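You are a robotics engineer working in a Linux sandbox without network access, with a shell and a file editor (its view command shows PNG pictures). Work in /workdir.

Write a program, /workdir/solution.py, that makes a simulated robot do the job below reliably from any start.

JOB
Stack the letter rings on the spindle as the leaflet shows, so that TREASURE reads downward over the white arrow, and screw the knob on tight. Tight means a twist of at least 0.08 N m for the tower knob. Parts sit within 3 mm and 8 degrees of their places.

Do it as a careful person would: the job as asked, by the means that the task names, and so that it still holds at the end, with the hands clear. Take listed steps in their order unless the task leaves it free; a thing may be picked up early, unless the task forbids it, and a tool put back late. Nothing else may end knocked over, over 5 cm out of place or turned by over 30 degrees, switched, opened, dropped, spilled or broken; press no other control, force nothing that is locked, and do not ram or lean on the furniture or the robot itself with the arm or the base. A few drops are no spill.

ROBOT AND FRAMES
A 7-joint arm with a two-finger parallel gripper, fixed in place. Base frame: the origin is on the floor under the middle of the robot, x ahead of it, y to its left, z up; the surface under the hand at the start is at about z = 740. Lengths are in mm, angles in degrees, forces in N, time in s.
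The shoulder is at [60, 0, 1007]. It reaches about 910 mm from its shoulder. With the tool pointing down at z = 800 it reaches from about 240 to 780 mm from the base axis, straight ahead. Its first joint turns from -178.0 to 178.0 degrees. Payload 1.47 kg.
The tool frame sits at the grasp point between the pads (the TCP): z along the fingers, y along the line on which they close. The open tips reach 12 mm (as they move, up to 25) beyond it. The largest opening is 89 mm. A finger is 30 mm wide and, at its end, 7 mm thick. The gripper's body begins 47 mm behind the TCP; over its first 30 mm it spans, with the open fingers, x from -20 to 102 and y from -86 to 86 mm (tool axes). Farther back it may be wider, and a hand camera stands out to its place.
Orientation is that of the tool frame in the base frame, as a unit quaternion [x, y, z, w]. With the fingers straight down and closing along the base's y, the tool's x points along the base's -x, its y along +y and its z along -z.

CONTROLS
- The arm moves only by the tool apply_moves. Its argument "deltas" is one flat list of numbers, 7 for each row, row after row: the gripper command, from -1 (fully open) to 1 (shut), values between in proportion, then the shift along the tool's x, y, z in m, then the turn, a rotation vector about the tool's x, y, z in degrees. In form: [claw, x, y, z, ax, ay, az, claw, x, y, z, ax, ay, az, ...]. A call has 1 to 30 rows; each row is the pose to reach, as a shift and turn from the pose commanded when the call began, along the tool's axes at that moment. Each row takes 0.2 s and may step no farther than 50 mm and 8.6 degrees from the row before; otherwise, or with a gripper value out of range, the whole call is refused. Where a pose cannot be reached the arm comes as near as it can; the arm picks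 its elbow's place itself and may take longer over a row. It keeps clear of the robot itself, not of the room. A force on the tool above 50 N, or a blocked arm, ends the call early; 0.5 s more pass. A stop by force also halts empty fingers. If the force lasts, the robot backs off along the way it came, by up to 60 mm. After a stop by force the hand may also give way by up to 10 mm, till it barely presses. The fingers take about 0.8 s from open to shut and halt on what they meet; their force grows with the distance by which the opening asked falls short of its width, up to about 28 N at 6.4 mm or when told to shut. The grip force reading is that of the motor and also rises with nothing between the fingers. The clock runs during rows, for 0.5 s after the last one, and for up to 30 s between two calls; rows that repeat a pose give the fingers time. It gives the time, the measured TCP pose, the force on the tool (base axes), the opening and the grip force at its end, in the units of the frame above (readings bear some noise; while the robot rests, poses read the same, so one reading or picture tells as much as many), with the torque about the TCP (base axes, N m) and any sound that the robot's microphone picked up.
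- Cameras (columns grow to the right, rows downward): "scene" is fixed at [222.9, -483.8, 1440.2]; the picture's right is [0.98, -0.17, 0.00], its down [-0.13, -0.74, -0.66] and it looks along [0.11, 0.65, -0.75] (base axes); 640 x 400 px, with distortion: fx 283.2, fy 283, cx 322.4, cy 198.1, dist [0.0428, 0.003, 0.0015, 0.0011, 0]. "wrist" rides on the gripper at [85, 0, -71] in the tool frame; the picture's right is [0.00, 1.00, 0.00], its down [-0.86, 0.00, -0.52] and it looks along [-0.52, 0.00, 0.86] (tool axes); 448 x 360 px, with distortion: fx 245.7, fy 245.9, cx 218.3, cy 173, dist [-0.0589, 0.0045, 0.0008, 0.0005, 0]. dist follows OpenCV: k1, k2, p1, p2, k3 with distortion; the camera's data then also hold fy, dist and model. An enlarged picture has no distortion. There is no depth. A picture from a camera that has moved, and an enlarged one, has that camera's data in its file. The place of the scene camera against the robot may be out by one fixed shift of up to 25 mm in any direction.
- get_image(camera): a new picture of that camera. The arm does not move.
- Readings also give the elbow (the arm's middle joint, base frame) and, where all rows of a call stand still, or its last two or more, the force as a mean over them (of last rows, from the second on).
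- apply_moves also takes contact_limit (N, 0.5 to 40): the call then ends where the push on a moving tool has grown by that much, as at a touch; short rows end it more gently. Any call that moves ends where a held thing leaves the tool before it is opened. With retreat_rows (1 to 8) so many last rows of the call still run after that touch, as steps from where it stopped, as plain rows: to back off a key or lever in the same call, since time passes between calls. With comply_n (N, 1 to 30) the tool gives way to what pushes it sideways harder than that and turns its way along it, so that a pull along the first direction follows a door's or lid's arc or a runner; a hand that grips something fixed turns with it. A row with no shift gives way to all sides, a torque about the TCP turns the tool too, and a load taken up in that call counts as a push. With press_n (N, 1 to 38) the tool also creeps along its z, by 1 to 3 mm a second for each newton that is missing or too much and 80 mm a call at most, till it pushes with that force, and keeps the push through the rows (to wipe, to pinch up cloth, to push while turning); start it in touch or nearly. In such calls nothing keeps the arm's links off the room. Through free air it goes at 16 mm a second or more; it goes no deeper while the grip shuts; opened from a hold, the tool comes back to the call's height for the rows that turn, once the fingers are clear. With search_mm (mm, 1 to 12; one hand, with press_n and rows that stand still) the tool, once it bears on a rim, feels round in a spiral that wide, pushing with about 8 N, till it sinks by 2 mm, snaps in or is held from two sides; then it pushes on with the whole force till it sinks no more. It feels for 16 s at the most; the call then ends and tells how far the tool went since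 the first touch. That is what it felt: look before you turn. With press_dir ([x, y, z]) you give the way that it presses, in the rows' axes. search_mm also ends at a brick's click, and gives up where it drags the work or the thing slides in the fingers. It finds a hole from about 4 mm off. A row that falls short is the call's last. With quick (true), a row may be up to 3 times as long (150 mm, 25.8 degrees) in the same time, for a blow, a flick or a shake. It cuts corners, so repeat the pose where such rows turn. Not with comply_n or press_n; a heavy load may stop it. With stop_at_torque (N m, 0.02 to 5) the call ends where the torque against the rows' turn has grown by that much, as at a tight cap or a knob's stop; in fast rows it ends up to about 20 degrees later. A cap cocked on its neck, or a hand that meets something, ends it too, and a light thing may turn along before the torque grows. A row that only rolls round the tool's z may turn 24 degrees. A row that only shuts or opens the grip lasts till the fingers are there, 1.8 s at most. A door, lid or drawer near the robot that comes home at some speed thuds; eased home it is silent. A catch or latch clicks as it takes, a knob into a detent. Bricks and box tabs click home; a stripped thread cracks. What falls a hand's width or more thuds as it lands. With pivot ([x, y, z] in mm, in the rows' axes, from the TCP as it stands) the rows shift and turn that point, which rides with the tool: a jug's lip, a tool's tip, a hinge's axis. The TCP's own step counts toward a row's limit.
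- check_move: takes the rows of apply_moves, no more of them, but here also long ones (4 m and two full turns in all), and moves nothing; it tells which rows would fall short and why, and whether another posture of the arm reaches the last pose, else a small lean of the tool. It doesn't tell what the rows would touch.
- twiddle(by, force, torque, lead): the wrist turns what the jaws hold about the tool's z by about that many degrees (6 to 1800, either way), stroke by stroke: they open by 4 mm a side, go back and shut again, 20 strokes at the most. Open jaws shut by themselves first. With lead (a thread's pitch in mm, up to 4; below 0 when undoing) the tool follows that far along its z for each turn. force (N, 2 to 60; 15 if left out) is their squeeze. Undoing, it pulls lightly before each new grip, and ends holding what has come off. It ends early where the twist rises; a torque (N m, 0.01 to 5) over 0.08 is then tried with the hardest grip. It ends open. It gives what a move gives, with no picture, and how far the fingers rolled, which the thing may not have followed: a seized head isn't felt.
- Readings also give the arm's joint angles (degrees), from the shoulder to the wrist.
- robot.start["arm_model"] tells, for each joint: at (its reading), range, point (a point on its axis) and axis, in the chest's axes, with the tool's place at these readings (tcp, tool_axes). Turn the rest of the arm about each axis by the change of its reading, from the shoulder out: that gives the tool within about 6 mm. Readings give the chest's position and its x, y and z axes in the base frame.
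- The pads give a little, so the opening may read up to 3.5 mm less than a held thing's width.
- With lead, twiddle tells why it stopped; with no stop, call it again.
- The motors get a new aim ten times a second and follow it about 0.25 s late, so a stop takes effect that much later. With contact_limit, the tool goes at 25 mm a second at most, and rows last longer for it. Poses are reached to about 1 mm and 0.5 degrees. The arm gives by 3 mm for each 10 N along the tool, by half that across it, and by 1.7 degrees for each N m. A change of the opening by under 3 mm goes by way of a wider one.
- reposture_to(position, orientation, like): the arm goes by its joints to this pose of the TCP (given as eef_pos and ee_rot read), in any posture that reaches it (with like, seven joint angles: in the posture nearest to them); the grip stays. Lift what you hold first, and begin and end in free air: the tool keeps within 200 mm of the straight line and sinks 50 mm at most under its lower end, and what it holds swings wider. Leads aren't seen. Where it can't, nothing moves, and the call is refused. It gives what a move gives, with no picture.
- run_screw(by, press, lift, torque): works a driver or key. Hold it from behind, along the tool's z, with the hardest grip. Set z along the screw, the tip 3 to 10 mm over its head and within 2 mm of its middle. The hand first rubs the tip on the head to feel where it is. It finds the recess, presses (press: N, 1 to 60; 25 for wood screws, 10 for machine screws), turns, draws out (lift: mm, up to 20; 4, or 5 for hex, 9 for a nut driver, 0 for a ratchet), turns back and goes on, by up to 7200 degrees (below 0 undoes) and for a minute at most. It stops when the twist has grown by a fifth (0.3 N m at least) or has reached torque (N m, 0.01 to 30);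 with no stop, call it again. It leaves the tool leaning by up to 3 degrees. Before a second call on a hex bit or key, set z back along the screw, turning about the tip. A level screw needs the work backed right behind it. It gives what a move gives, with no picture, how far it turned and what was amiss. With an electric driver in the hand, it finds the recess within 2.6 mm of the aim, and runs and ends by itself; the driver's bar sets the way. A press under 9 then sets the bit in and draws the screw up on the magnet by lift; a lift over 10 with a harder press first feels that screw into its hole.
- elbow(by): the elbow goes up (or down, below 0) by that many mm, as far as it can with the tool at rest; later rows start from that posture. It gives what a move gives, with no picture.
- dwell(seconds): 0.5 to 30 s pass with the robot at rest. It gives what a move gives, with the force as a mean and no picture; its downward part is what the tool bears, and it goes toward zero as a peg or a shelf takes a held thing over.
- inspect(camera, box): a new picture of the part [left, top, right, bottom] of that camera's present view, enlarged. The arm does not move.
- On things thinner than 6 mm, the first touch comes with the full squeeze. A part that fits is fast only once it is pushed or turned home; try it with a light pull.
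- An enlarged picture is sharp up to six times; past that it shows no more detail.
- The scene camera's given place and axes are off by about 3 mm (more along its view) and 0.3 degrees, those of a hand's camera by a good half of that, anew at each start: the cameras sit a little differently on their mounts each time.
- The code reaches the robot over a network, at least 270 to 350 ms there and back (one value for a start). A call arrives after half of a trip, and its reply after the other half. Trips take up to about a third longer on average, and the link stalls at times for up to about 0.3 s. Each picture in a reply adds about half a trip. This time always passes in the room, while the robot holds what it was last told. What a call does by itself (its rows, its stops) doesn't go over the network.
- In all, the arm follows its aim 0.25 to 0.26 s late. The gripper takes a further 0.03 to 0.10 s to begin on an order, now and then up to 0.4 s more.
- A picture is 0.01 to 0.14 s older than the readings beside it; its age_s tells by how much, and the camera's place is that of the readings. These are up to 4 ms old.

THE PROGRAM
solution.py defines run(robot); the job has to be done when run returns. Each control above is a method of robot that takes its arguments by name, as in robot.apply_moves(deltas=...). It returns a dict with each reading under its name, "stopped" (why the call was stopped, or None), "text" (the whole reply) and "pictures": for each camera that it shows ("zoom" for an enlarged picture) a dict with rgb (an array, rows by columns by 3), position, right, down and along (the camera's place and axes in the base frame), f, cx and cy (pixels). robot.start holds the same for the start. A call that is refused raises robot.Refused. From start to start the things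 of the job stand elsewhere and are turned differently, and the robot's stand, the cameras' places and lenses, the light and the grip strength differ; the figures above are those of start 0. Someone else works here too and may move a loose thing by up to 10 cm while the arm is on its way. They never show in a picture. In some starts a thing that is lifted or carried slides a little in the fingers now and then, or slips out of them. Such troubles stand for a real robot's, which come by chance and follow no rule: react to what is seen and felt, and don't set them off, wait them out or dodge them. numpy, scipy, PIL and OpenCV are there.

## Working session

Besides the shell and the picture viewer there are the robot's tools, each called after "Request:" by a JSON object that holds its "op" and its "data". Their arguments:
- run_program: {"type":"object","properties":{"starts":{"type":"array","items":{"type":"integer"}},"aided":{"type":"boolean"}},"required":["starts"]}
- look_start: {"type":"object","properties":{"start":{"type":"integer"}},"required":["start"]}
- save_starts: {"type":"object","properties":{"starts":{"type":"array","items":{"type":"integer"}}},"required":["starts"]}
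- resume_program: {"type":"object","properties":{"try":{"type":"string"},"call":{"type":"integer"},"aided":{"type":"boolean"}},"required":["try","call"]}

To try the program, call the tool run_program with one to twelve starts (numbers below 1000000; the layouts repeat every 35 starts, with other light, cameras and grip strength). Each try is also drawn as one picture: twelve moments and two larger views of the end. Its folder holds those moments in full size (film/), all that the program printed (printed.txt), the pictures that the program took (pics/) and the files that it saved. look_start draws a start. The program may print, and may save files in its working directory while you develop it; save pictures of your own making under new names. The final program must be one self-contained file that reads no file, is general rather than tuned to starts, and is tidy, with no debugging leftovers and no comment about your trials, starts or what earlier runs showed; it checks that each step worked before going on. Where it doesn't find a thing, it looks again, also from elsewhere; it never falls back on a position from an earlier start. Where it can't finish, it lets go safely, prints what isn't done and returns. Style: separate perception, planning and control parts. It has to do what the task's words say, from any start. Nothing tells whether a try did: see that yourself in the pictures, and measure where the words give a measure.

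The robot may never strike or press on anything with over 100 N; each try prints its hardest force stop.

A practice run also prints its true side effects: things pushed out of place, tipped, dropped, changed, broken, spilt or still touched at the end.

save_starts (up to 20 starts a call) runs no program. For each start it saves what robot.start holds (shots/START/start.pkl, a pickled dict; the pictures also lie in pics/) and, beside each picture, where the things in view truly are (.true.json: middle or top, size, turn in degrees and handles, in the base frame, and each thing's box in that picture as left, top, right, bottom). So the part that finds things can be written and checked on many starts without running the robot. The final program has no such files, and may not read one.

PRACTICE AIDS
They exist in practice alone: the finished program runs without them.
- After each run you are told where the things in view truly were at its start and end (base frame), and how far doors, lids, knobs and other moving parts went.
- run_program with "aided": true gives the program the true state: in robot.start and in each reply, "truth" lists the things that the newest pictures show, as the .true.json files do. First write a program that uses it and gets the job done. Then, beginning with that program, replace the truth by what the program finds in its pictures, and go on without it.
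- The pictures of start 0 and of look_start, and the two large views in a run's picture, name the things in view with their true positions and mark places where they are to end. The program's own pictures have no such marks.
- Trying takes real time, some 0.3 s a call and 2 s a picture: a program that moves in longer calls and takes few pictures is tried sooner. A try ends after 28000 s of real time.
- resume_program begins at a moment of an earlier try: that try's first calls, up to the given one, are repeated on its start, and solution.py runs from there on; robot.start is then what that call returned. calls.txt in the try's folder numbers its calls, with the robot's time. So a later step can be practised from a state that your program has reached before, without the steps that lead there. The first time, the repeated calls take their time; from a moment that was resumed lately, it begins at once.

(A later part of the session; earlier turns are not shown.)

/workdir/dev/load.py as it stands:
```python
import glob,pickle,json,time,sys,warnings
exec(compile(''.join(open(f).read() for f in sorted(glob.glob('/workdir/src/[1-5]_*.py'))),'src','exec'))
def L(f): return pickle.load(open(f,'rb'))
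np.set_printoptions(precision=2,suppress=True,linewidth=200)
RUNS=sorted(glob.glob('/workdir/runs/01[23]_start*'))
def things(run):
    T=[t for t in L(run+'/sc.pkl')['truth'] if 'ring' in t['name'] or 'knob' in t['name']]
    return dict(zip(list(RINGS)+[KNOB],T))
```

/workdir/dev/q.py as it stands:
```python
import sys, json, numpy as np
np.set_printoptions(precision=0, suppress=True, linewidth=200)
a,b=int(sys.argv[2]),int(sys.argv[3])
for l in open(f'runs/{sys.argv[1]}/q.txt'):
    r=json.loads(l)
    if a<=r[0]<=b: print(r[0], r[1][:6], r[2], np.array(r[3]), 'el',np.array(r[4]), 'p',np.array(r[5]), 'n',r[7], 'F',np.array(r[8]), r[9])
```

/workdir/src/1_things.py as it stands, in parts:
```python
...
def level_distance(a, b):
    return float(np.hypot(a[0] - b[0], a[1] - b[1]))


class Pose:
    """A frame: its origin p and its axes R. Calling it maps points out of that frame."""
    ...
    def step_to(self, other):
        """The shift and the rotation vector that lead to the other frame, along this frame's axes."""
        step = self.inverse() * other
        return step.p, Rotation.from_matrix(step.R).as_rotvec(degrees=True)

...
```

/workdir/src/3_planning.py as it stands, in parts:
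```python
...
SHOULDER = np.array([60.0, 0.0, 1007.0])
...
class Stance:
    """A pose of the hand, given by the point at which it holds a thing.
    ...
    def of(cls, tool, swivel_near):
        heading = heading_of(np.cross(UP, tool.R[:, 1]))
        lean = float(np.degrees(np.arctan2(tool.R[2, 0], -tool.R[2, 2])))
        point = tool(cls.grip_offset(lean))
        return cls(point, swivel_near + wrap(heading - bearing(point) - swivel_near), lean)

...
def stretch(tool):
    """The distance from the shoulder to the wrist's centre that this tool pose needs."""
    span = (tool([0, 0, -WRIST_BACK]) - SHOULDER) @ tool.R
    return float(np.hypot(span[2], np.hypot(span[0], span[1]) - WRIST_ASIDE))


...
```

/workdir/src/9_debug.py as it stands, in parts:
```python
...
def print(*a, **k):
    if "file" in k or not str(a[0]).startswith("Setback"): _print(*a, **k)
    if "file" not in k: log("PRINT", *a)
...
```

Request:
{"op": "run_program", "data": {"starts": [0,3,5,22,27,29,30,33], "aided": true}}

```text
start 0: the program ran to its end; ended at 1009 s after 543 calls; force stops 0; side effects: none; picture: runs/028_start0/film.png
truly, at the start (base frame, mm): letter ring middle [626.0, 64.0, 746.0], turned 75.0 degrees; letter ring middle [591.0, 364.0, 746.0], turned -49.0 degrees; letter ring middle [364.0, 112.0, 746.0], turned 136.0 degrees; letter ring middle [436.0, 221.0, 746.0], turned -20.0 degrees; letter ring middle [710.0, 332.0, 746.0], turned 87.0 degrees; letter ring middle [445.0, 4.0, 746.0], turned 26.0 degrees; letter ring middle [466.0, 98.0, 746.0], turned -133.0 degrees; letter ring middle [477.0, 471.0, 746.0], turned -86.0 degrees; tower knob middle [603.0, -115.0, 749.0], turned 5.0 degrees; code tower base middle [595.0,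 200.0, 811.0], turned -90.0 degrees
truly, at the end (base frame, mm): letter ring middle [595.0, 200.0, 772.0], turned -90.0 degrees; letter ring middle [595.0, 200.0, 785.0], turned -90.0 degrees; letter ring middle [595.0, 200.0, 798.0], turned -90.0 degrees; letter ring middle [595.0, 200.0, 811.0], turned -90.0 degrees; letter ring middle [710.0, 332.0, 746.0], turned 87.0 degrees; letter ring middle [445.0, 4.0, 746.0], turned 26.0 degrees; letter ring middle [466.0, 98.0, 746.0], turned -133.0 degrees; letter ring middle [477.0, 471.0, 746.0], turned -86.0 degrees; tower knob middle [419.0, 85.0, 755.0], turned 99.0 degrees; code tower base middle [595.0, 200.0, 811.0], turned -90.0 degrees

start 3: the program ran to its end; ended at 1311 s after 611 calls; force stops 0; side effects: none; picture: runs/028_start3/film.png
truly, at the start (base frame, mm): letter ring middle [563.0, -15.0, 746.0], turned 120.0 degrees; letter ring middle [522.0, 377.0, 746.0], turned -112.0 degrees; letter ring middle [454.0, 41.0, 746.0], turned -44.0 degrees; letter ring middle [601.0, 293.0, 746.0], turned 128.0 degrees; letter ring middle [650.0, 379.0, 746.0], turned -44.0 degrees; letter ring middle [656.0, -227.0, 746.0], turned -72.0 degrees; letter ring middle [545.0, -138.0, 746.0], turned 93.0 degrees; letter ring middle [435.0, 125.0, 746.0], turned -158.0 degrees; tower knob middle [718.0, -106.0, 749.0], turned -1.0 degrees; code tower base middle [595.0, 100.0, 811.0], turned -90.0 degrees
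truly, at the end (base frame, mm): letter ring middle [595.0, 100.0, 772.0], turned -90.0 degrees; letter ring middle [595.0, 100.0, 785.0], turned -90.0 degrees; letter ring middle [595.0, 100.0, 798.0], turned -90.0 degrees; letter ring middle [595.0, 100.0, 811.0], turned -90.0 degrees; letter ring middle [650.0, 379.0, 746.0], turned -44.0 degrees; letter ring middle [656.0, -227.0, 746.0], turned -72.0 degrees; letter ring middle [545.0, -139.0, 746.0], turned 93.0 degrees; letter ring middle [435.0, 125.0, 746.0], turned -158.0 degrees; tower knob middle [595.0, 100.0, 888.0], turned -33.0 degrees; code tower base middle [595.0, 100.0, 811.0], turned -90.0 degrees; leaflet middle [848.0, 173.0, 873.0], turned -88.0 degrees

start 5: the program ran to its end; ended at 1617 s after 861 calls; force stops 0; side effects: none; picture: runs/028_start5/film.png
truly, at the start (base frame, mm): letter ring middle [673.0, -275.0, 746.0], turned 104.0 degrees; letter ring middle [609.0, 93.0, 746.0], turned -128.0 degrees; letter ring middle [720.0, -74.0, 746.0], turned -54.0 degrees; letter ring middle [486.0, 87.0, 746.0], turned -67.0 degrees; letter ring middle [461.0, -55.0, 746.0], turned -166.0 degrees; letter ring middle [526.0, -337.0, 746.0], turned 179.0 degrees; letter ring middle [457.0, -206.0, 746.0], turned 169.0 degrees; letter ring middle [699.0, 21.0, 746.0], turned 13.0 degrees; tower knob middle [722.0, 119.0, 749.0], turned -13.0 degrees; code tower base middle [595.0, -100.0, 811.0], turned -90.0 degrees
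truly, at the end (base frame, mm): letter ring middle [595.0, -100.0, 772.0], turned -90.0 degrees; letter ring middle [595.0, -100.0, 785.0], turned -90.0 degrees; letter ring middle [595.0, -100.0, 798.0], turned -90.0 degrees; letter ring middle [595.0, -100.0, 811.0], turned -90.0 degrees; letter ring middle [461.0, -55.0, 746.0], turned -166.0 degrees; letter ring middle [526.0, -337.0, 746.0], turned 179.0 degrees; letter ring middle [457.0, -206.0, 746.0], turned 169.0 degrees; letter ring middle [699.0, 21.0, 746.0], turned 13.0 degrees; tower knob middle [559.0, -85.0, 775.0], turned -171.0 degrees; code tower base middle [595.0, -100.0, 811.0], turned -90.0 degrees

start 22: the program ran to its end; ended at 1467 s after 632 calls; force stops 0; side effects: none; picture: runs/028_start22/film.png
truly, at the start (base frame, mm): letter ring middle [378.0, 80.0, 746.0], turned -140.0 degrees; letter ring middle [484.0, 354.0, 746.0], turned 145.0 degrees; letter ring middle [468.0, 166.0, 746.0], turned -174.0 degrees; letter ring middle [579.0, 454.0, 746.0], turned -12.0 degrees; letter ring middle [672.0, 448.0, 746.0], turned -64.0 degrees; letter ring middle [600.0, 357.0, 746.0], turned -141.0 degrees; letter ring middle [698.0, -109.0, 746.0], turned -74.0 degrees; letter ring middle [666.0, 87.0, 746.0], turned 17.0 degrees; tower knob middle [485.0, 56.0, 749.0], turned 28.0 degrees; code tower base middle [595.0, 200.0, 811.0], turned -90.0 degrees; type block middle [480.0, -249.0, 756.0], turned -86.0 degrees; type block middle [536.0, -249.0, 756.0], turned -90.0 degrees; type block middle [592.0, -249.0, 756.0], turned -88.0 degrees; type block middle [480.0, -302.0, 756.0], turned -86.0 degrees; type block middle [536.0, -302.0, 756.0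], turned -89.0 degrees; type block middle [592.0, -302.0, 756.0], turned -98.0 degrees
truly, at the end (base frame, mm): letter ring middle [484.0, 354.0, 746.0], turned 145.0 degrees; letter ring middle [466.0, 167.0, 746.0], turned -174.0 degrees; letter ring middle [579.0, 454.0, 746.0], turned -12.0 degrees; letter ring middle [672.0, 448.0, 746.0], turned -64.0 degrees; letter ring middle [600.0, 357.0, 746.0], turned -141.0 degrees; letter ring middle [698.0, -109.0, 746.0], turned -74.0 degrees; letter ring middle [666.0, 87.0, 746.0], turned 17.0 degrees; tower knob middle [595.0, 200.0, 888.0], turned -74.0 degrees; code tower base middle [595.0, 200.0, 811.0], turned -90.0 degrees

start 27: the program ran to its end; ended at 1628 s after 708 calls; force stops 0; side effects: none; picture: runs/028_start27/film.png
truly, at the start (base frame, mm): letter ring middle [390.0, 60.0, 746.0], turned -143.0 degrees; letter ring middle [355.0, 291.0, 746.0], turned 90.0 degrees; letter ring middle [538.0, 63.0, 746.0], turned 124.0 degrees; letter ring middle [421.0, 148.0, 746.0], turned 101.0 degrees; letter ring middle [718.0, 175.0, 746.0], turned -82.0 degrees; letter ring middle [725.0, -81.0, 746.0], turned -135.0 degrees; letter ring middle [547.0, -39.0, 746.0], turned -107.0 degrees; letter ring middle [379.0, 392.0, 746.0], turned -138.0 degrees; tower knob middle [667.0, 298.0, 749.0], turned 21.0 degrees; code tower base middle [595.0, 200.0, 811.0], turned -90.0 degrees
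truly, at the end (base frame, mm): letter ring middle [367.0, 206.0, 746.0], turned 50.0 degrees; letter ring middle [355.0, 291.0, 746.0], turned 90.0 degrees; letter ring middle [538.0, 63.0, 746.0], turned 124.0 degrees; letter ring middle [421.0, 148.0, 746.0], turned 101.0 degrees; letter ring middle [718.0, 175.0, 746.0], turned -82.0 degrees; letter ring middle [725.0, -81.0, 746.0], turned -135.0 degrees; letter ring middle [547.0, -39.0, 746.0], turned -107.0 degrees; letter ring middle [379.0, 392.0, 746.0], turned -138.0 degrees; tower knob middle [595.0, 200.0, 888.0], turned 124.0 degrees; code tower base middle [595.0, 200.0, 811.0], turned -90.0 degrees

start 29: the program ran to its end; ended at 1230 s after 589 calls; force stops 0; side effects: none; picture: runs/028_start29/film.png
truly, at the start (base frame, mm): letter ring middle [683.0, 262.0, 746.0], turned 157.0 degrees; letter ring middle [399.0, 135.0, 746.0], turned -166.0 degrees; letter ring middle [711.0, 48.0, 746.0], turned -176.0 degrees; letter ring middle [461.0, 39.0, 746.0], turned 151.0 degrees; letter ring middle [606.0, 299.0, 746.0], turned 162.0 degrees; letter ring middle [534.0, -6.0, 746.0], turned -90.0 degrees; letter ring middle [622.0, -25.0, 746.0], turned 163.0 degrees; letter ring middle [715.0, 184.0, 746.0], turned -5.0 degrees; tower knob middle [467.0, 184.0, 749.0], turned 172.0 degrees; code tower base middle [595.0, 100.0, 811.0], turned -90.0 degrees
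truly, at the end (base frame, mm): letter ring middle [595.0, 100.0, 772.0], turned -90.0 degrees; letter ring middle [595.0, 100.0, 785.0], turned -90.0 degrees; letter ring middle [595.0, 100.0, 798.0], turned -90.0 degrees; letter ring middle [595.0, 100.0, 811.0], turned -90.0 degrees; letter ring middle [606.0, 299.0, 746.0], turned 162.0 degrees; letter ring middle [534.0, -6.0, 746.0], turned -90.0 degrees; letter ring middle [622.0, -25.0, 746.0], turned 163.0 degrees; letter ring middle [715.0, 184.0, 746.0], turned -5.0 degrees; tower knob middle [595.0, 100.0, 888.0], turned 66.0 degrees; code tower base middle [595.0, 100.0, 811.0], turned -90.0 degrees; leaflet middle [873.0, 100.0, 873.0], turned -89.0 degrees

start 30: the program ran to its end; ended at 1563 s after 696 calls; force stops 0; side effects: none; picture: runs/028_start30/film.png
truly, at the start (base frame, mm): letter ring middle [662.0, 330.0, 746.0], turned -176.0 degrees; letter ring middle [466.0, 233.0, 746.0], turned -78.0 degrees; letter ring middle [511.0, -41.0, 746.0], turned -50.0 degrees; letter ring middle [571.0, 468.0, 746.0], turned -101.0 degrees; letter ring middle [705.0, 192.0, 746.0], turned 42.0 degrees; letter ring middle [659.0, 38.0, 746.0], turned 83.0 degrees; letter ring middle [549.0, 331.0, 746.0], turned 95.0 degrees; letter ring middle [697.0, 414.0, 746.0], turned -95.0 degrees; tower knob middle [485.0, 80.0, 749.0], turned 139.0 degrees; code tower base middle [595.0, 200.0, 811.0], turned -90.0 degrees
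truly, at the end (base frame, mm): letter ring middle [595.0, 200.0, 772.0], turned -90.0 degrees; letter ring middle [595.0, 200.0, 785.0], turned -90.0 degrees; letter ring middle [529.0, 300.0, 754.0], turned -37.0 degrees; letter ring middle [571.0, 468.0, 746.0], turned -101.0 degrees; letter ring middle [705.0, 192.0, 746.0], turned 42.0 degrees; letter ring middle [659.0, 38.0, 746.0], turned 83.0 degrees; letter ring middle [544.0, 336.0, 746.0], turned 94.0 degrees; letter ring middle [697.0, 414.0, 746.0], turned -95.0 degrees; tower knob middle [595.0, 200.0, 888.0], turned -104.0 degrees; code tower base middle [595.0, 200.0, 811.0], turned -90.0 degrees

start 33: the program ran to its end; ended at 1976 s after 1015 calls; force stops 0; side effects: none; picture: runs/028_start33/film.png
truly, at the start (base frame, mm): letter ring middle [664.0, 69.0, 746.0], turned -9.0 degrees; letter ring middle [626.0, 337.0, 746.0], turned 26.0 degrees; letter ring middle [395.0, 58.0, 746.0], turned -104.0 degrees; letter ring middle [711.0, 266.0, 746.0], turned 116.0 degrees; letter ring middle [388.0, 264.0, 746.0], turned 109.0 degrees; letter ring middle [513.0, 47.0, 746.0], turned -39.0 degrees; letter ring middle [676.0, -41.0, 746.0], turned 118.0 degrees; letter ring middle [469.0, 151.0, 746.0], turned 174.0 degrees; tower knob middle [725.0, 99.0, 749.0], turned 169.0 degrees; type block middle [480.0, -249.0, 756.0], turned -86.0 degrees; type block middle [536.0, -249.0, 756.0], turned -90.0 degrees; code tower base middle [595.0, 200.0, 811.0], turned -90.0 degrees
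truly, at the end (base frame, mm): letter ring middle [595.0, 201.0, 772.0], turned -90.0 degrees; letter ring middle [595.0, 201.0, 785.0], turned -90.0 degrees; letter ring middle [595.0, 200.0, 798.0], turned -90.0 degrees; letter ring middle [507.0, 186.0, 746.0], turned 129.0 degrees; letter ring middle [388.0, 264.0, 746.0], turned 109.0 degrees; letter ring middle [513.0, 47.0, 746.0], turned -39.0 degrees; letter ring middle [676.0, -41.0, 746.0], turned 118.0 degrees; letter ring middle [464.0, 147.0, 746.0], turned 173.0 degrees; tower knob middle [777.0, -449.0, 755.0], turned -56.0 degrees; type block middle [480.0, -302.0, 756.0], turned -86.0 degrees; type block middle [480.0, -355.0, 756.0], turned -93.0 degrees; type block middle [480.0, -249.0, 756.0], turned -86.0 degrees; type block middle [536.0, -302.0, 756.0], turned -89.0 degrees; type block middle [536.0, -355.0, 756.0], turned -98.0 degrees; type block middle [536.0, -249.0, 756.0], turned -90.0 degrees; type block middle [592.0, -302.0, 756.0], turned -98.0 degrees
```

```bash
cd /workdir; for s in 0 3 5 22 27 29 30 33; do echo "== $s"; grep "PRINT" runs/028_start$s/log.txt | sed -E 's/ t[0-9]+ w[0-9]+\] PRINT/]/; s/Setback while trying to [^:]*:/!!/; s/\.0//g' | cut -c1-100 | awk '{k=$0; sub(/^[^ ]* /,"",k); if(k==p){n++} else {if(n>0) printf " x%d", n+1; n=0; printf "%s%s", ($2=="MESS"?"\n":" | "), $0}; p=k} END {print ""}' | cut -c1-520; done
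```

```text
== 0

[35] MESS purple baseedge | [44] MESSFAIL Setback('the purple is not where it was') | [85] OK purple baseedge
[85] MESS orange edge | [98] MESSED [([595, 200, 772], 0), ([586, 21, 764], 90)] | [174] OK orange edge
[174] MESS teal ring | [188] MESSFAIL Setback('stopped in row 9: the held thing left the tool; the commanded pose is now th | [233] OK teal ring
[233] MESS red down | [255] MESSED [([595, 200, 772], 0), ([595, 200, 785], 0), ([595, 200, 798], 0), ([427, 291, 746], 18 | [344] OK red down
[344] MESS knob ring | [358] MESSED [([419, 85, 755], 90)] | [369] !! the knob is not where it was x14 | [542] UNFINISHED knob
== 3

[36] MESS purple edge | [49] MESSED [([477, 247, 764], 90)] | [122] OK purple edge
[122] MESS orange ring | [145] MESSED [([595, 100, 772], 0), ([532, -97, 753], 18)] | [173] !! the ring has tilted in the fingers x6 | [393] OK orange ring
[393] MESS teal basetop | [409] MESSED [([595, 100, 772], 0), ([595, 100, 785], 0)] | [448] OK teal basetop
[448] MESS red baseedge | [464] MESSED [([595, 100, 772], 0), ([595, 100, 785], 0), ([595, 100, 798], 0), ([553, 143, 772], 0) | [532] OK red baseedge
[532] MESS knob basetop | [546] MESSED [] | [609] OK knob basetop
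== 5

[34] MESS purple baseedge | [54] MESSED [([579, -173, 764], 90)] | [124] OK purple baseedge
[124] MESS orange ring | [140] MESSED [([595, -100, 772], 0), ([469, -132, 764], 90)] | [224] OK orange ring
[224] MESS teal edge | [239] MESSED [([595, -100, 772], 0), ([595, -100, 785], 0), ([603, 106, 764], 90)] | [316] OK teal edge
[316] MESS red spindle | [332] MESSED [([595, -100, 772], 0), ([595, -100, 785], 0), ([595, -100, 798], 0), ([555, 141, 746], | [429] OK red spindle
[429] MESS knob spindle | [443] MESSED [([559, -85, 775], 180)] | [487] !! no grip is in reach x14 | [860] UNFINISHED knob
== 22

[35] MESS purple spindle | [52] MESSED [([173, 26, 760], 101)] | [86] !! not found: purple x3 | [175] !! the arm fell short of its aim | [209] !! not found: purple x10 | [516] UNFINISHED stack purple
[516] MESS knob basetop | [530] MESSED [([591, 159, 775], 0)] | [630] OK knob basetop
== 27

[40] MESS purple spindle | [56] MESSED [([367, 206, 746], 180)] | [99] !! not found: purple x2 | [168] !! the arm fell short of its aim | [205] !! not found: purple | [248] !! the arm fell short of its aim x2 | [311] !! not found: purple | [342] !! the arm fell short of its aim x2 | [393] !! not found: purple x5 | [557] UNFINISHED stack purple
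[557] MESS knob down | [581] MESSED [([459, 229, 749], 180)] | [591] !! the arm fell short of its aim | [706] OK knob down
== 29

[37] MESS purple basetop | [53] MESSED [([587, 61, 772], 0)] | [122] OK purple basetop
[122] MESS orange down | [147] MESSED [([595, 100, 772], 0), ([535, 244, 746], 180)] | [246] OK orange down
[246] MESS teal spindle | [262] MESSED [([595, 100, 772], 0), ([595, 100, 785], 0), ([583, 161, 764], 118)] | [360] OK teal spindle
[360] MESS red baseedge | [376] MESSED [([595, 100, 772], 0), ([595, 100, 785], 0), ([595, 100, 798], 0), ([551, 144, 772], 0) | [442] OK red baseedge
[442] MESS knob down | [465] MESSED [([465, 186, 749], 180)] | [587] OK knob down
== 30

[35] MESS purple down | [57] MESSED [([568, 63, 746], 180)] | [153] OK purple down
[153] MESS orange edge | [167] MESSED [([595, 200, 772], 0), ([583, 3, 764], 90)] | [241] OK orange edge
[241] MESS teal ring | [260] MESSED [([595, 200, 772], 0), ([595, 200, 785], 0), ([533, 301, 756], 24)] | [289] !! the ring has tilted in the fingers x4 | [406] !! the teal is not where it was | [435] !! the ring has tilted in the fingers | [461] !! the teal is not where it was x8 | [578] UNFINISHED stack teal
[578] MESS knob baseedge | [596] MESSED [([547, 159, 775], 0)] | [694] OK knob baseedge
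== 33

[36] MESS purple spindle | [52] MESSED [] | [125] OK purple spindle
[125] MESS orange down | [147] MESSED [([595, 200, 772], 0), ([596, 5, 746], 180)] | [174] !! the fingers closed to 0 mm | [184] !! the arm fell short of its aim x2 | [287] OK orange down
[287] MESS teal baseedge | [306] MESSED [([595, 201, 772], 0), ([595, 201, 785], 0), ([486, 192, 753], 163)] | [408] OK teal baseedge
[408] MESS red basetop | [424] MESSED [([595, 201, 772], 0), ([595, 201, 785], 0), ([595, 200, 798], 0), ([507, 186, 746], 18 | [442] !! no grip is in reach x6 | [544] !! the arm fell short of its aim | [562] !! no grip is in reach | [580] !! the arm fell short of its aim x3 | [619] !! no grip is in reach x2 | [640] !! the arm fell short of its aim | [641] UNFINISHED stack red
[641] MESS knob spindle | [655] MESSED [([667, -285, 755], 90)] | [767] !! no grip is in reach | [771] !! the arm fell short of its aim | [794] !! no grip is in reach x3 | [853] !! the arm fell short of its aim x3 | [897] !! no grip is in reach x6 | [1014] UNFINISHED knob
```

```bash
cd /workdir; r() { awk -F'[[ ]' -v a=$2 -v b=$3 '$2>=a && $2<=b' runs/028_start$1/log.txt | sed -E 's/ t[0-9]+ w[0-9]+\]/]/; s/  +/ /g' | cut -c1-${4:-170}; }; echo == 0; r 0 358 385; echo == 27; r 27 56 170 | grep -v "read_ring purple -> None" | head -30; python dev/q.py 028_start27 163 169 | cut -c1-120; echo == 22;  r 22 52 88 | grep -v "read_ring purple -> None" | head
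```

```text
== 0
[358] PRINT MESSED [([419.0, 85.0, 755.0], 90)]
[362] read_base -> (P[595.8 200. 765. ] h180.0 t0.0, True) [([595.0, 200.0, 811.0], -180.0)]
[363] read_ring red -> P[596.2 200. 812. ] h-179.9 t0.9 TRUE [595.0, 200.0, 811.0] h-180 t0
[366] read_knob P[417.5 85. 749. ] h0.0 t0.0 -> P[423.2 85.7 749. ] h0.0 t0.0 TRUE [419.0, 85.0, 755.0] h9 t90
[369] examine knob [423.25 85.7 749. ] -> False 
[369] PRINT Setback while trying to knob: the knob is not where it was
[373] read_base -> (P[595.5 200.2 765. ] h-180.0 t0.0, True) [([595.0, 200.0, 811.0], -180.0)]
[374] read_ring red -> P[596. 200.2 811.9] h-179.9 t0.8 TRUE [595.0, 200.0, 811.0] h-180 t0
[377] read_knob P[417.5 82.5 749. ] h0.0 t0.0 -> P[416.4 84.7 749. ] h0.0 t0.0 TRUE [419.0, 85.0, 755.0] h9 t90
[380] examine knob [416.37 84.67 749. ] -> False 
[380] PRINT Setback while trying to knob: the knob is not where it was
[384] read_base -> (P[595.5 200.1 765. ] h180.0 t0.0, True) [([595.0, 200.0, 811.0], -180.0)]
[385] read_ring red -> P[596.1 200.1 812. ] h-179.9 t0.8 TRUE [595.0, 200.0, 811.0] h-180 t0
== 27
[56] PRINT MESSED [([367.0, 206.0, 746.0], 180)]
[60] read_base -> (P[595. 200. 765.] h-180.0 t0.0, True) [([595.0, 200.0, 811.0], -180.0)]
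[66] examine purple [382.44 211.21 753. ] -> False 
[80] POSTURE reposture_to [4.2, -5.6, 3.9, 104.8, 0.5, 80.8, -0.4] chest axes: [[1.0, 0.0, 0.0], [0.0, 1.0, 0.0], [0.0, 0.0, 1.
[99] PRINT Setback while trying to stack purple: not found: purple
[103] read_base -> (P[594.7 200.2 765. ] h-180.0 t0.0, True) [([595.0, 200.0, 811.0], -180.0)]
[109] examine purple [387.47 212.17 753. ] -> False 
[119] examine purple [368.16 206.46 753. ] -> False 
[142] PRINT Setback while trying to stack purple: not found: purple
[146] read_base -> (P[594.9 199.9 765. ] h180.0 t0.0, True) [([595.0, 200.0, 811.0], -180.0)]
[152] examine purple [385.4 210.8 753. ] -> False 
[168] PRINT Setback while trying to stack purple: the arm fell short of its aim
163 apply_ 374.1 [  47.  -26.  -43.  137. -136.    8.  120.] el [  25.  -93. 1290.] p [ 560.   73. 1074.] n 10 F [ 0.  0
165 apply_ 379.2 [ 35. -17. -60. 126. -38.  21.  27.] el [  35.  -72. 1296.] p [ 569. -260. 1084.] n 14 F [-0. -0.  0.] 
167 apply_ 386.6 [ 83. -10. -40. 128. -19.  16.  14.] el [  89.  -14. 1302.] p [ 479.  391. 1077.] n 24 F [-0. -0.  1.] 
168 dwell 388.5 [ 83. -10. -40. 128. -19.  16.  14.] el [  89.  -14. 1302.] p [ 479.  391. 1077.] n 0 F [ 1. -1.  1.] 88
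169 dwell 389.8 [ 83. -10. -40. 128. -19.  16.  14.] el [  89.  -14. 1302.] p [ 479.  391. 1077.] n 0 F [-0. -1. -0.] 88
== 22
[52] PRINT MESSED [([173.0, 26.0, 760.0], 101)]
[56] read_base -> (P[594.7 200. 765. ] h180.0 t0.0, True) [([595.0, 200.0, 811.0], -180.0)]
[67] examine purple [164.53 43.5 753. ] -> False 
[72] SOUND heard thud
[86] PRINT Setback while trying to stack purple: not found: purple
```

```bash
cd /workdir; sed -n 166,168p runs/028_start27/calls.txt | cut -c1-250; r() { awk -F'[[ ]' -v a=$2 -v b=$3 '$2>=a && $2<=b' runs/028_start$1/log.txt | sed -E 's/ t[0-9]+ w[0-9]+\]/]/; s/  +/ /g' | cut -c1-${4:-150}; };  r 33 150 190 | grep -v "read_ring.* None"; for n in 183 543 579; do python dev/q.py 028_start33 $((n-2)) $((n+1)) | cut -c1-110; done; python dev/q.py 028_start27 245 248 | cut -c1-110;  python dev/q.py 028_start27 588 591 | cut -c1-110
```

```text
166 379.6 s get_image
167 386.6 s apply_moves
168 388.5 s dwell
[151] read_base -> (P[595.7 200.5 765. ] h180.0 t0.0, True) [([595.0, 200.0, 811.0], -180.0)]
[153] read_ring purple -> P[595.2 200.9 772.6] h179.9 t2.0 TRUE [595.0, 200.0, 772.0] h-180 t0
[165] read_fallen orange -> P[596.4 5.5 747. ] h-0.0 t175.7 TRUE [596.0, 5.0, 746.0] h0 t180
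[165] examine orange [597.37 5.83 753. ] -> True 
[167] POSTURE reposture_to [-16.0, -5.7, 0.1, 105.0, -0.1, 80.6, 0.3] chest axes: [[1.0, 0.0, 0.0], [0.0, 1.0, 0.0], [0.0, 0.0, 1.
[168] choose -> (S[599. 1.2 746.4] s-59 l-30, S[588.9 -2.8 749.5] s46 l60) 
[174] holds -> False 
[174] PRINT Setback while trying to stack orange: the fingers closed to 0 mm
[175] holds -> False 
[175] holds -> False 
[175] holds -> False 
[180] read_base -> (P[595.5 200.5 765. ] h180.0 t0.0, True) [([595.0, 200.0, 811.0], -180.0)]
[182] read_ring purple -> P[595. 201.2 773.4] h180.0 t5.1 TRUE [595.0, 200.0, 772.0] h-180 t0
[184] PRINT Setback while trying to stack orange: the arm fell short of its aim
[187] PRINT Setback while trying to stack orange: the arm fell short of its aim
183 apply_ 414.1 [ 21.   2.  -7. 116. -46.  58.  96.] el [ 117.   18. 1301.] p [ 593.    4. 1018.] n 10 F [-0.
184 dwell 416.0 [ 21.   2.  -7. 116. -46.  58.  96.] el [ 117.   16. 1299.] p [ 593.    4. 1018.] n 0 F [ 0.  
543 apply_ 1159.7 [ 82. -22. -66. 151. -18.   2. -13.] el [  95.  -96. 1287.] p [506. 185. 936.] n 6 F [-0.  0
544 dwell 1161.5 [ 81. -22. -66. 151. -18.   2. -13.] el [  94.  -92. 1288.] p [506. 185. 936.] n 0 F [-0. -0.
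579 apply_ 1230.5 [ 52. -28. -61. 159. -36.   2.  -1.] el [  25. -118. 1278.] p [496.  30. 923.] n 12 F [ 0. -
580 dwell 1232.4 [ 52. -28. -61. 159. -36.   2.  -1.] el [  25. -118. 1278.] p [495.  30. 923.] n 0 F [-1. -1.
245 apply_ 567.4 [ 50. -18. -12. 154.  16. -26. -16.] el [  43.  -38. 1302.] p [ 487.  277. 1077.] n 14 F [ 0.
247 apply_ 572.6 [ 16. -19. -22. 152.  32. -27. -31.] el [  17.  -31. 1299.] p [ 548. -146. 1082.] n 16 F [-0.
248 dwell 574.6 [ 16. -19. -22. 152.  32. -27. -31.] el [  21.  -32. 1302.] p [ 548. -146. 1082.] n 0 F [-0.  
590 apply_ 1399.4 [ 21. -11.  19. 144. -55.  36. 100.] el [  43.   13. 1304.] p [449. 229. 929.] n 6 F [-0. -0
591 dwell 1401.2 [ 21. -11.  19. 144. -55.  36. 100.] el [  43.   13. 1304.] p [449. 229. 929.] n 0 F [0. 1. 0
```

```bash
cd /workdir; cat > dev/st.py <<'E'
exec(open('/workdir/dev/load.py').read())
run=sys.argv[1]; a,b=map(int,sys.argv[2:4])
for l in open(f'/workdir/runs/{run}/q.txt'):
    q=json.loads(l)
    if a<=q[0]<=b:
        T=Pose(q[5],Rotation.from_quat(q[6]).as_matrix()); s=Stance.of(T,-q[3][6]); sh,an=T.step_to(s.tool)
        print(q[0],q[1][:6],q[7],np.round(s.point,1),f'r{level_distance(s.point,SHOULDER):.0f} s{s.swivel:.1f} l{s.lean:.1f} roll{np.linalg.norm(an):.1f} str{stretch(T):.0f}',np.round(q[3]).astype(int))
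E
python dev/st.py 028_start33 176 190; python dev/st.py 028_start33 540 545;  python dev/st.py 028_start33 577 581; python dev/st.py 028_start27 163 169;  python dev/st.py 028_start27 245 249; python dev/st.py 028_start27 586 592
```

```text
176 apply_ 3 [600.    2.7 746.1] r540 s-59.0 l-29.9 roll0.0 str541 [-11  43   3  89  22  69  38]
177 apply_ 9 [600.4   1.4 906.7] r540 s-59.0 l-29.8 roll0.1 str563 [-12  31   2  82  21  88  45]
178 apply_ 14 [595.3 199.5 906.1] r571 s-59.3 l40.0 roll0.1 str443 [ 31  14   1 114 -52  51 105]
183 apply_ 10 [595.3   0.5 995.5] r535 s-58.8 l39.9 roll0.1 str437 [ 21   2  -7 116 -46  58  96]
184 dwell 0 [595.5   0.7 995.5] r535 s-58.7 l39.9 roll0.1 str437 [ 21   2  -7 116 -46  58  96]
185 dwell 0 [595.5   0.7 995.5] r535 s-58.7 l39.9 roll0.1 str437 [ 21   2  -7 116 -46  58  96]
186 apply_ 10 [603.3 203.2 907. ] r580 s-58.8 l39.9 roll0.0 str451 [ 30  16   2 112 -52  51 104]
187 dwell 0 [603.3 203.  907. ] r580 s-58.9 l39.9 roll0.0 str451 [ 30  16   2 112 -52  51 104]
188 dwell 0 [603.3 203.1 907. ] r580 s-58.9 l39.9 roll0.0 str451 [ 30  16   2 112 -52  51 104]
189 apply_ 4 [594.8 200.1 906.9] r571 s-58.9 l39.9 roll0.0 str443 [ 30  14   2 114 -52  51 104]
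540 apply_ 7 [ 509.5  186.4 1000.6] r487 s18.3 l39.8 roll0.1 str319 [ 70 -31 -50 144 -22  20  -6]
543 apply_ 6 [509.4 187.6 914.3] r487 s18.3 l39.8 roll0.0 str285 [ 82 -22 -66 151 -18   2 -13]
544 dwell 0 [509.6 187.7 914.5] r487 s18.3 l39.9 roll0.1 str285 [ 81 -22 -66 151 -18   2 -13]
545 dwell 0 [509.6 187.7 914.5] r487 s18.3 l39.9 roll0.1 str285 [ 81 -22 -66 151 -18   2 -13]
579 apply_ 12 [499.2  31.9 900.8] r440 s18.9 l39.9 roll0.1 str238 [ 52 -28 -61 159 -36   2  -1]
580 dwell 0 [499.1  32.  900.8] r440 s18.9 l39.9 roll0.1 str238 [ 52 -28 -61 159 -36   2  -1]
581 dwell 0 [499.1  32.  900.8] r440 s18.9 l39.9 roll0.1 str238 [ 52 -28 -61 159 -36   2  -1]
163 apply_ 10 [ 574.6   75.3 1056.3] r520 s-0.4 l67.9 roll0.1 str264 [  47  -26  -43  137 -136    8  120]
165 apply_ 14 [ 574.6 -262.9 1062.7] r578 s0.1 l45.0 roll0.1 str396 [ 35 -17 -60 126 -38  21  27]
167 apply_ 24 [ 483.6  395.2 1054.9] r579 s0.0 l44.9 roll0.0 str395 [ 83 -10 -40 128 -19  16  14]
168 dwell 0 [ 483.8  395.1 1055. ] r579 s0.0 l44.9 roll0.0 str395 [ 83 -10 -40 128 -19  16  14]
169 dwell 0 [ 483.8  395.1 1055. ] r579 s-0.1 l44.8 roll0.0 str395 [ 83 -10 -40 128 -19  16  14]
245 apply_ 14 [ 499.1  285.2 1059.2] r524 s0.1 l67.6 roll0.2 str269 [ 50 -18 -12 154  16 -26 -16]
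247 apply_ 16 [ 562.2 -150.3 1064.5] r524 s-0.4 l67.9 roll0.2 str270 [ 16 -19 -22 152  32 -27 -31]
248 dwell 0 [ 562.2 -150.2 1064.5] r524 s-0.4 l67.9 roll0.2 str270 [ 16 -19 -22 152  32 -27 -31]
249 dwell 0 [ 562.2 -150.2 1064.5] r524 s-0.4 l67.9 roll0.2 str270 [ 16 -19 -22 152  32 -27 -31]
587 apply_ 8 [464.5 256.8 997.8] r479 s-45.7 l40.1 roll0.2 str357 [ 26 -15  17 134 -42  44  83]
590 apply_ 6 [452.6 227.9 907. ] r454 s-45.8 l40.1 roll0.0 str300 [ 21 -11  19 144 -55  36 100]
591 dwell 0 [452.6 228.  907.2] r454 s-45.8 l40.1 roll0.0 str301 [ 21 -11  19 144 -55  36 100]
592 dwell 0 [452.6 228.  907.2] r454 s-45.8 l40.1 roll0.0 str301 [ 21 -11  19 144 -55  36 100]
```

```bash
cd /workdir; cat > /tmp/e.py <<'E'
exec(open('/workdir/dev/load.py').read())
for pat in ('027','028'):
  R=[]
  for d in sorted(glob.glob(f'/workdir/runs/{pat}_start*')):
    prev=None;acc=0;n=0
    for l in open(d+'/q.txt'):
        q=json.loads(l); T=Pose(q[5],Rotation.from_quat(q[6]).as_matrix()); s=Stance.of(T,-q[3][6])
        if q[1]=='apply_moves' and prev is not None:
            L_=level_distance(s.point,prev.point); n+=1; acc+=L_
            e=min((s.point[2]-z for z in (907,997,1060)),key=abs)
            if abs(e)<12 and q[7]>3 and abs(s.point[2]-prev.point[2])+L_>30: R.append((L_,n,e,abs(s.lean-prev.lean),abs(s.swivel-prev.swivel),abs(s.point[2]-prev.point[2])))
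        if q[1]=='dwell': n=0;acc=0
        prev=s
  R=np.array(R); print(pat,len(R))
  for lo,hi in ((0,20),(20,120),(120,200),(200,300),(300,900)):
    print(lo,hi,[f'n{a}-{b}: {m.sum()} sd{R[m,2].std():.1f} mx{np.abs(R[m,2]).max():.1f}' for a,b in ((1,1),(2,3),(4,7),(8,99)) for m in [(R[:,0]>=lo)&(R[:,0]<hi)&(R[:,1]>=a)&(R[:,1]<=b)] if m.sum()>2])
E
python /tmp/e.py
```

```text
027 699
0 20 ['n1-1: 6 sd0.4 mx1.0', 'n2-3: 7 sd1.6 mx4.1', 'n4-7: 116 sd0.9 mx2.7', 'n8-99: 35 sd1.3 mx3.4']
20 120 ['n1-1: 15 sd1.0 mx2.3', 'n2-3: 12 sd1.1 mx2.8', 'n4-7: 137 sd1.2 mx3.3', 'n8-99: 21 sd1.0 mx2.4']
120 200 ['n1-1: 20 sd0.9 mx2.0', 'n2-3: 37 sd1.1 mx2.8', 'n4-7: 59 sd1.2 mx2.8', 'n8-99: 99 sd1.2 mx3.3']
200 300 ['n1-1: 26 sd1.2 mx3.5', 'n2-3: 16 sd1.2 mx2.3', 'n4-7: 35 sd1.2 mx3.2', 'n8-99: 39 sd1.5 mx3.7']
300 900 ['n1-1: 5 sd1.3 mx1.8', 'n2-3: 4 sd0.4 mx0.7', 'n4-7: 5 sd0.8 mx1.6', 'n8-99: 5 sd0.9 mx1.2']
028 1497
0 20 ['n1-1: 8 sd0.8 mx1.5', 'n2-3: 128 sd1.4 mx7.3', 'n4-7: 74 sd1.2 mx4.4', 'n8-99: 19 sd1.5 mx2.8']
20 120 ['n1-1: 47 sd1.3 mx5.2', 'n2-3: 98 sd1.5 mx6.1', 'n4-7: 130 sd1.0 mx3.6', 'n8-99: 26 sd1.3 mx3.7']
120 200 ['n1-1: 73 sd1.8 mx11.7', 'n2-3: 84 sd1.6 mx5.5', 'n4-7: 238 sd1.5 mx5.6', 'n8-99: 82 sd1.4 mx4.3']
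200 300 ['n1-1: 46 sd1.2 mx3.3', 'n2-3: 48 sd1.1 mx3.2', 'n4-7: 130 sd1.4 mx6.2', 'n8-99: 53 sd1.6 mx4.1']
300 900 ['n1-1: 30 sd2.0 mx5.2', 'n2-3: 10 sd4.1 mx11.1', 'n4-7: 12 sd3.1 mx11.0', 'n8-99: 161 sd1.7 mx5.1']
```

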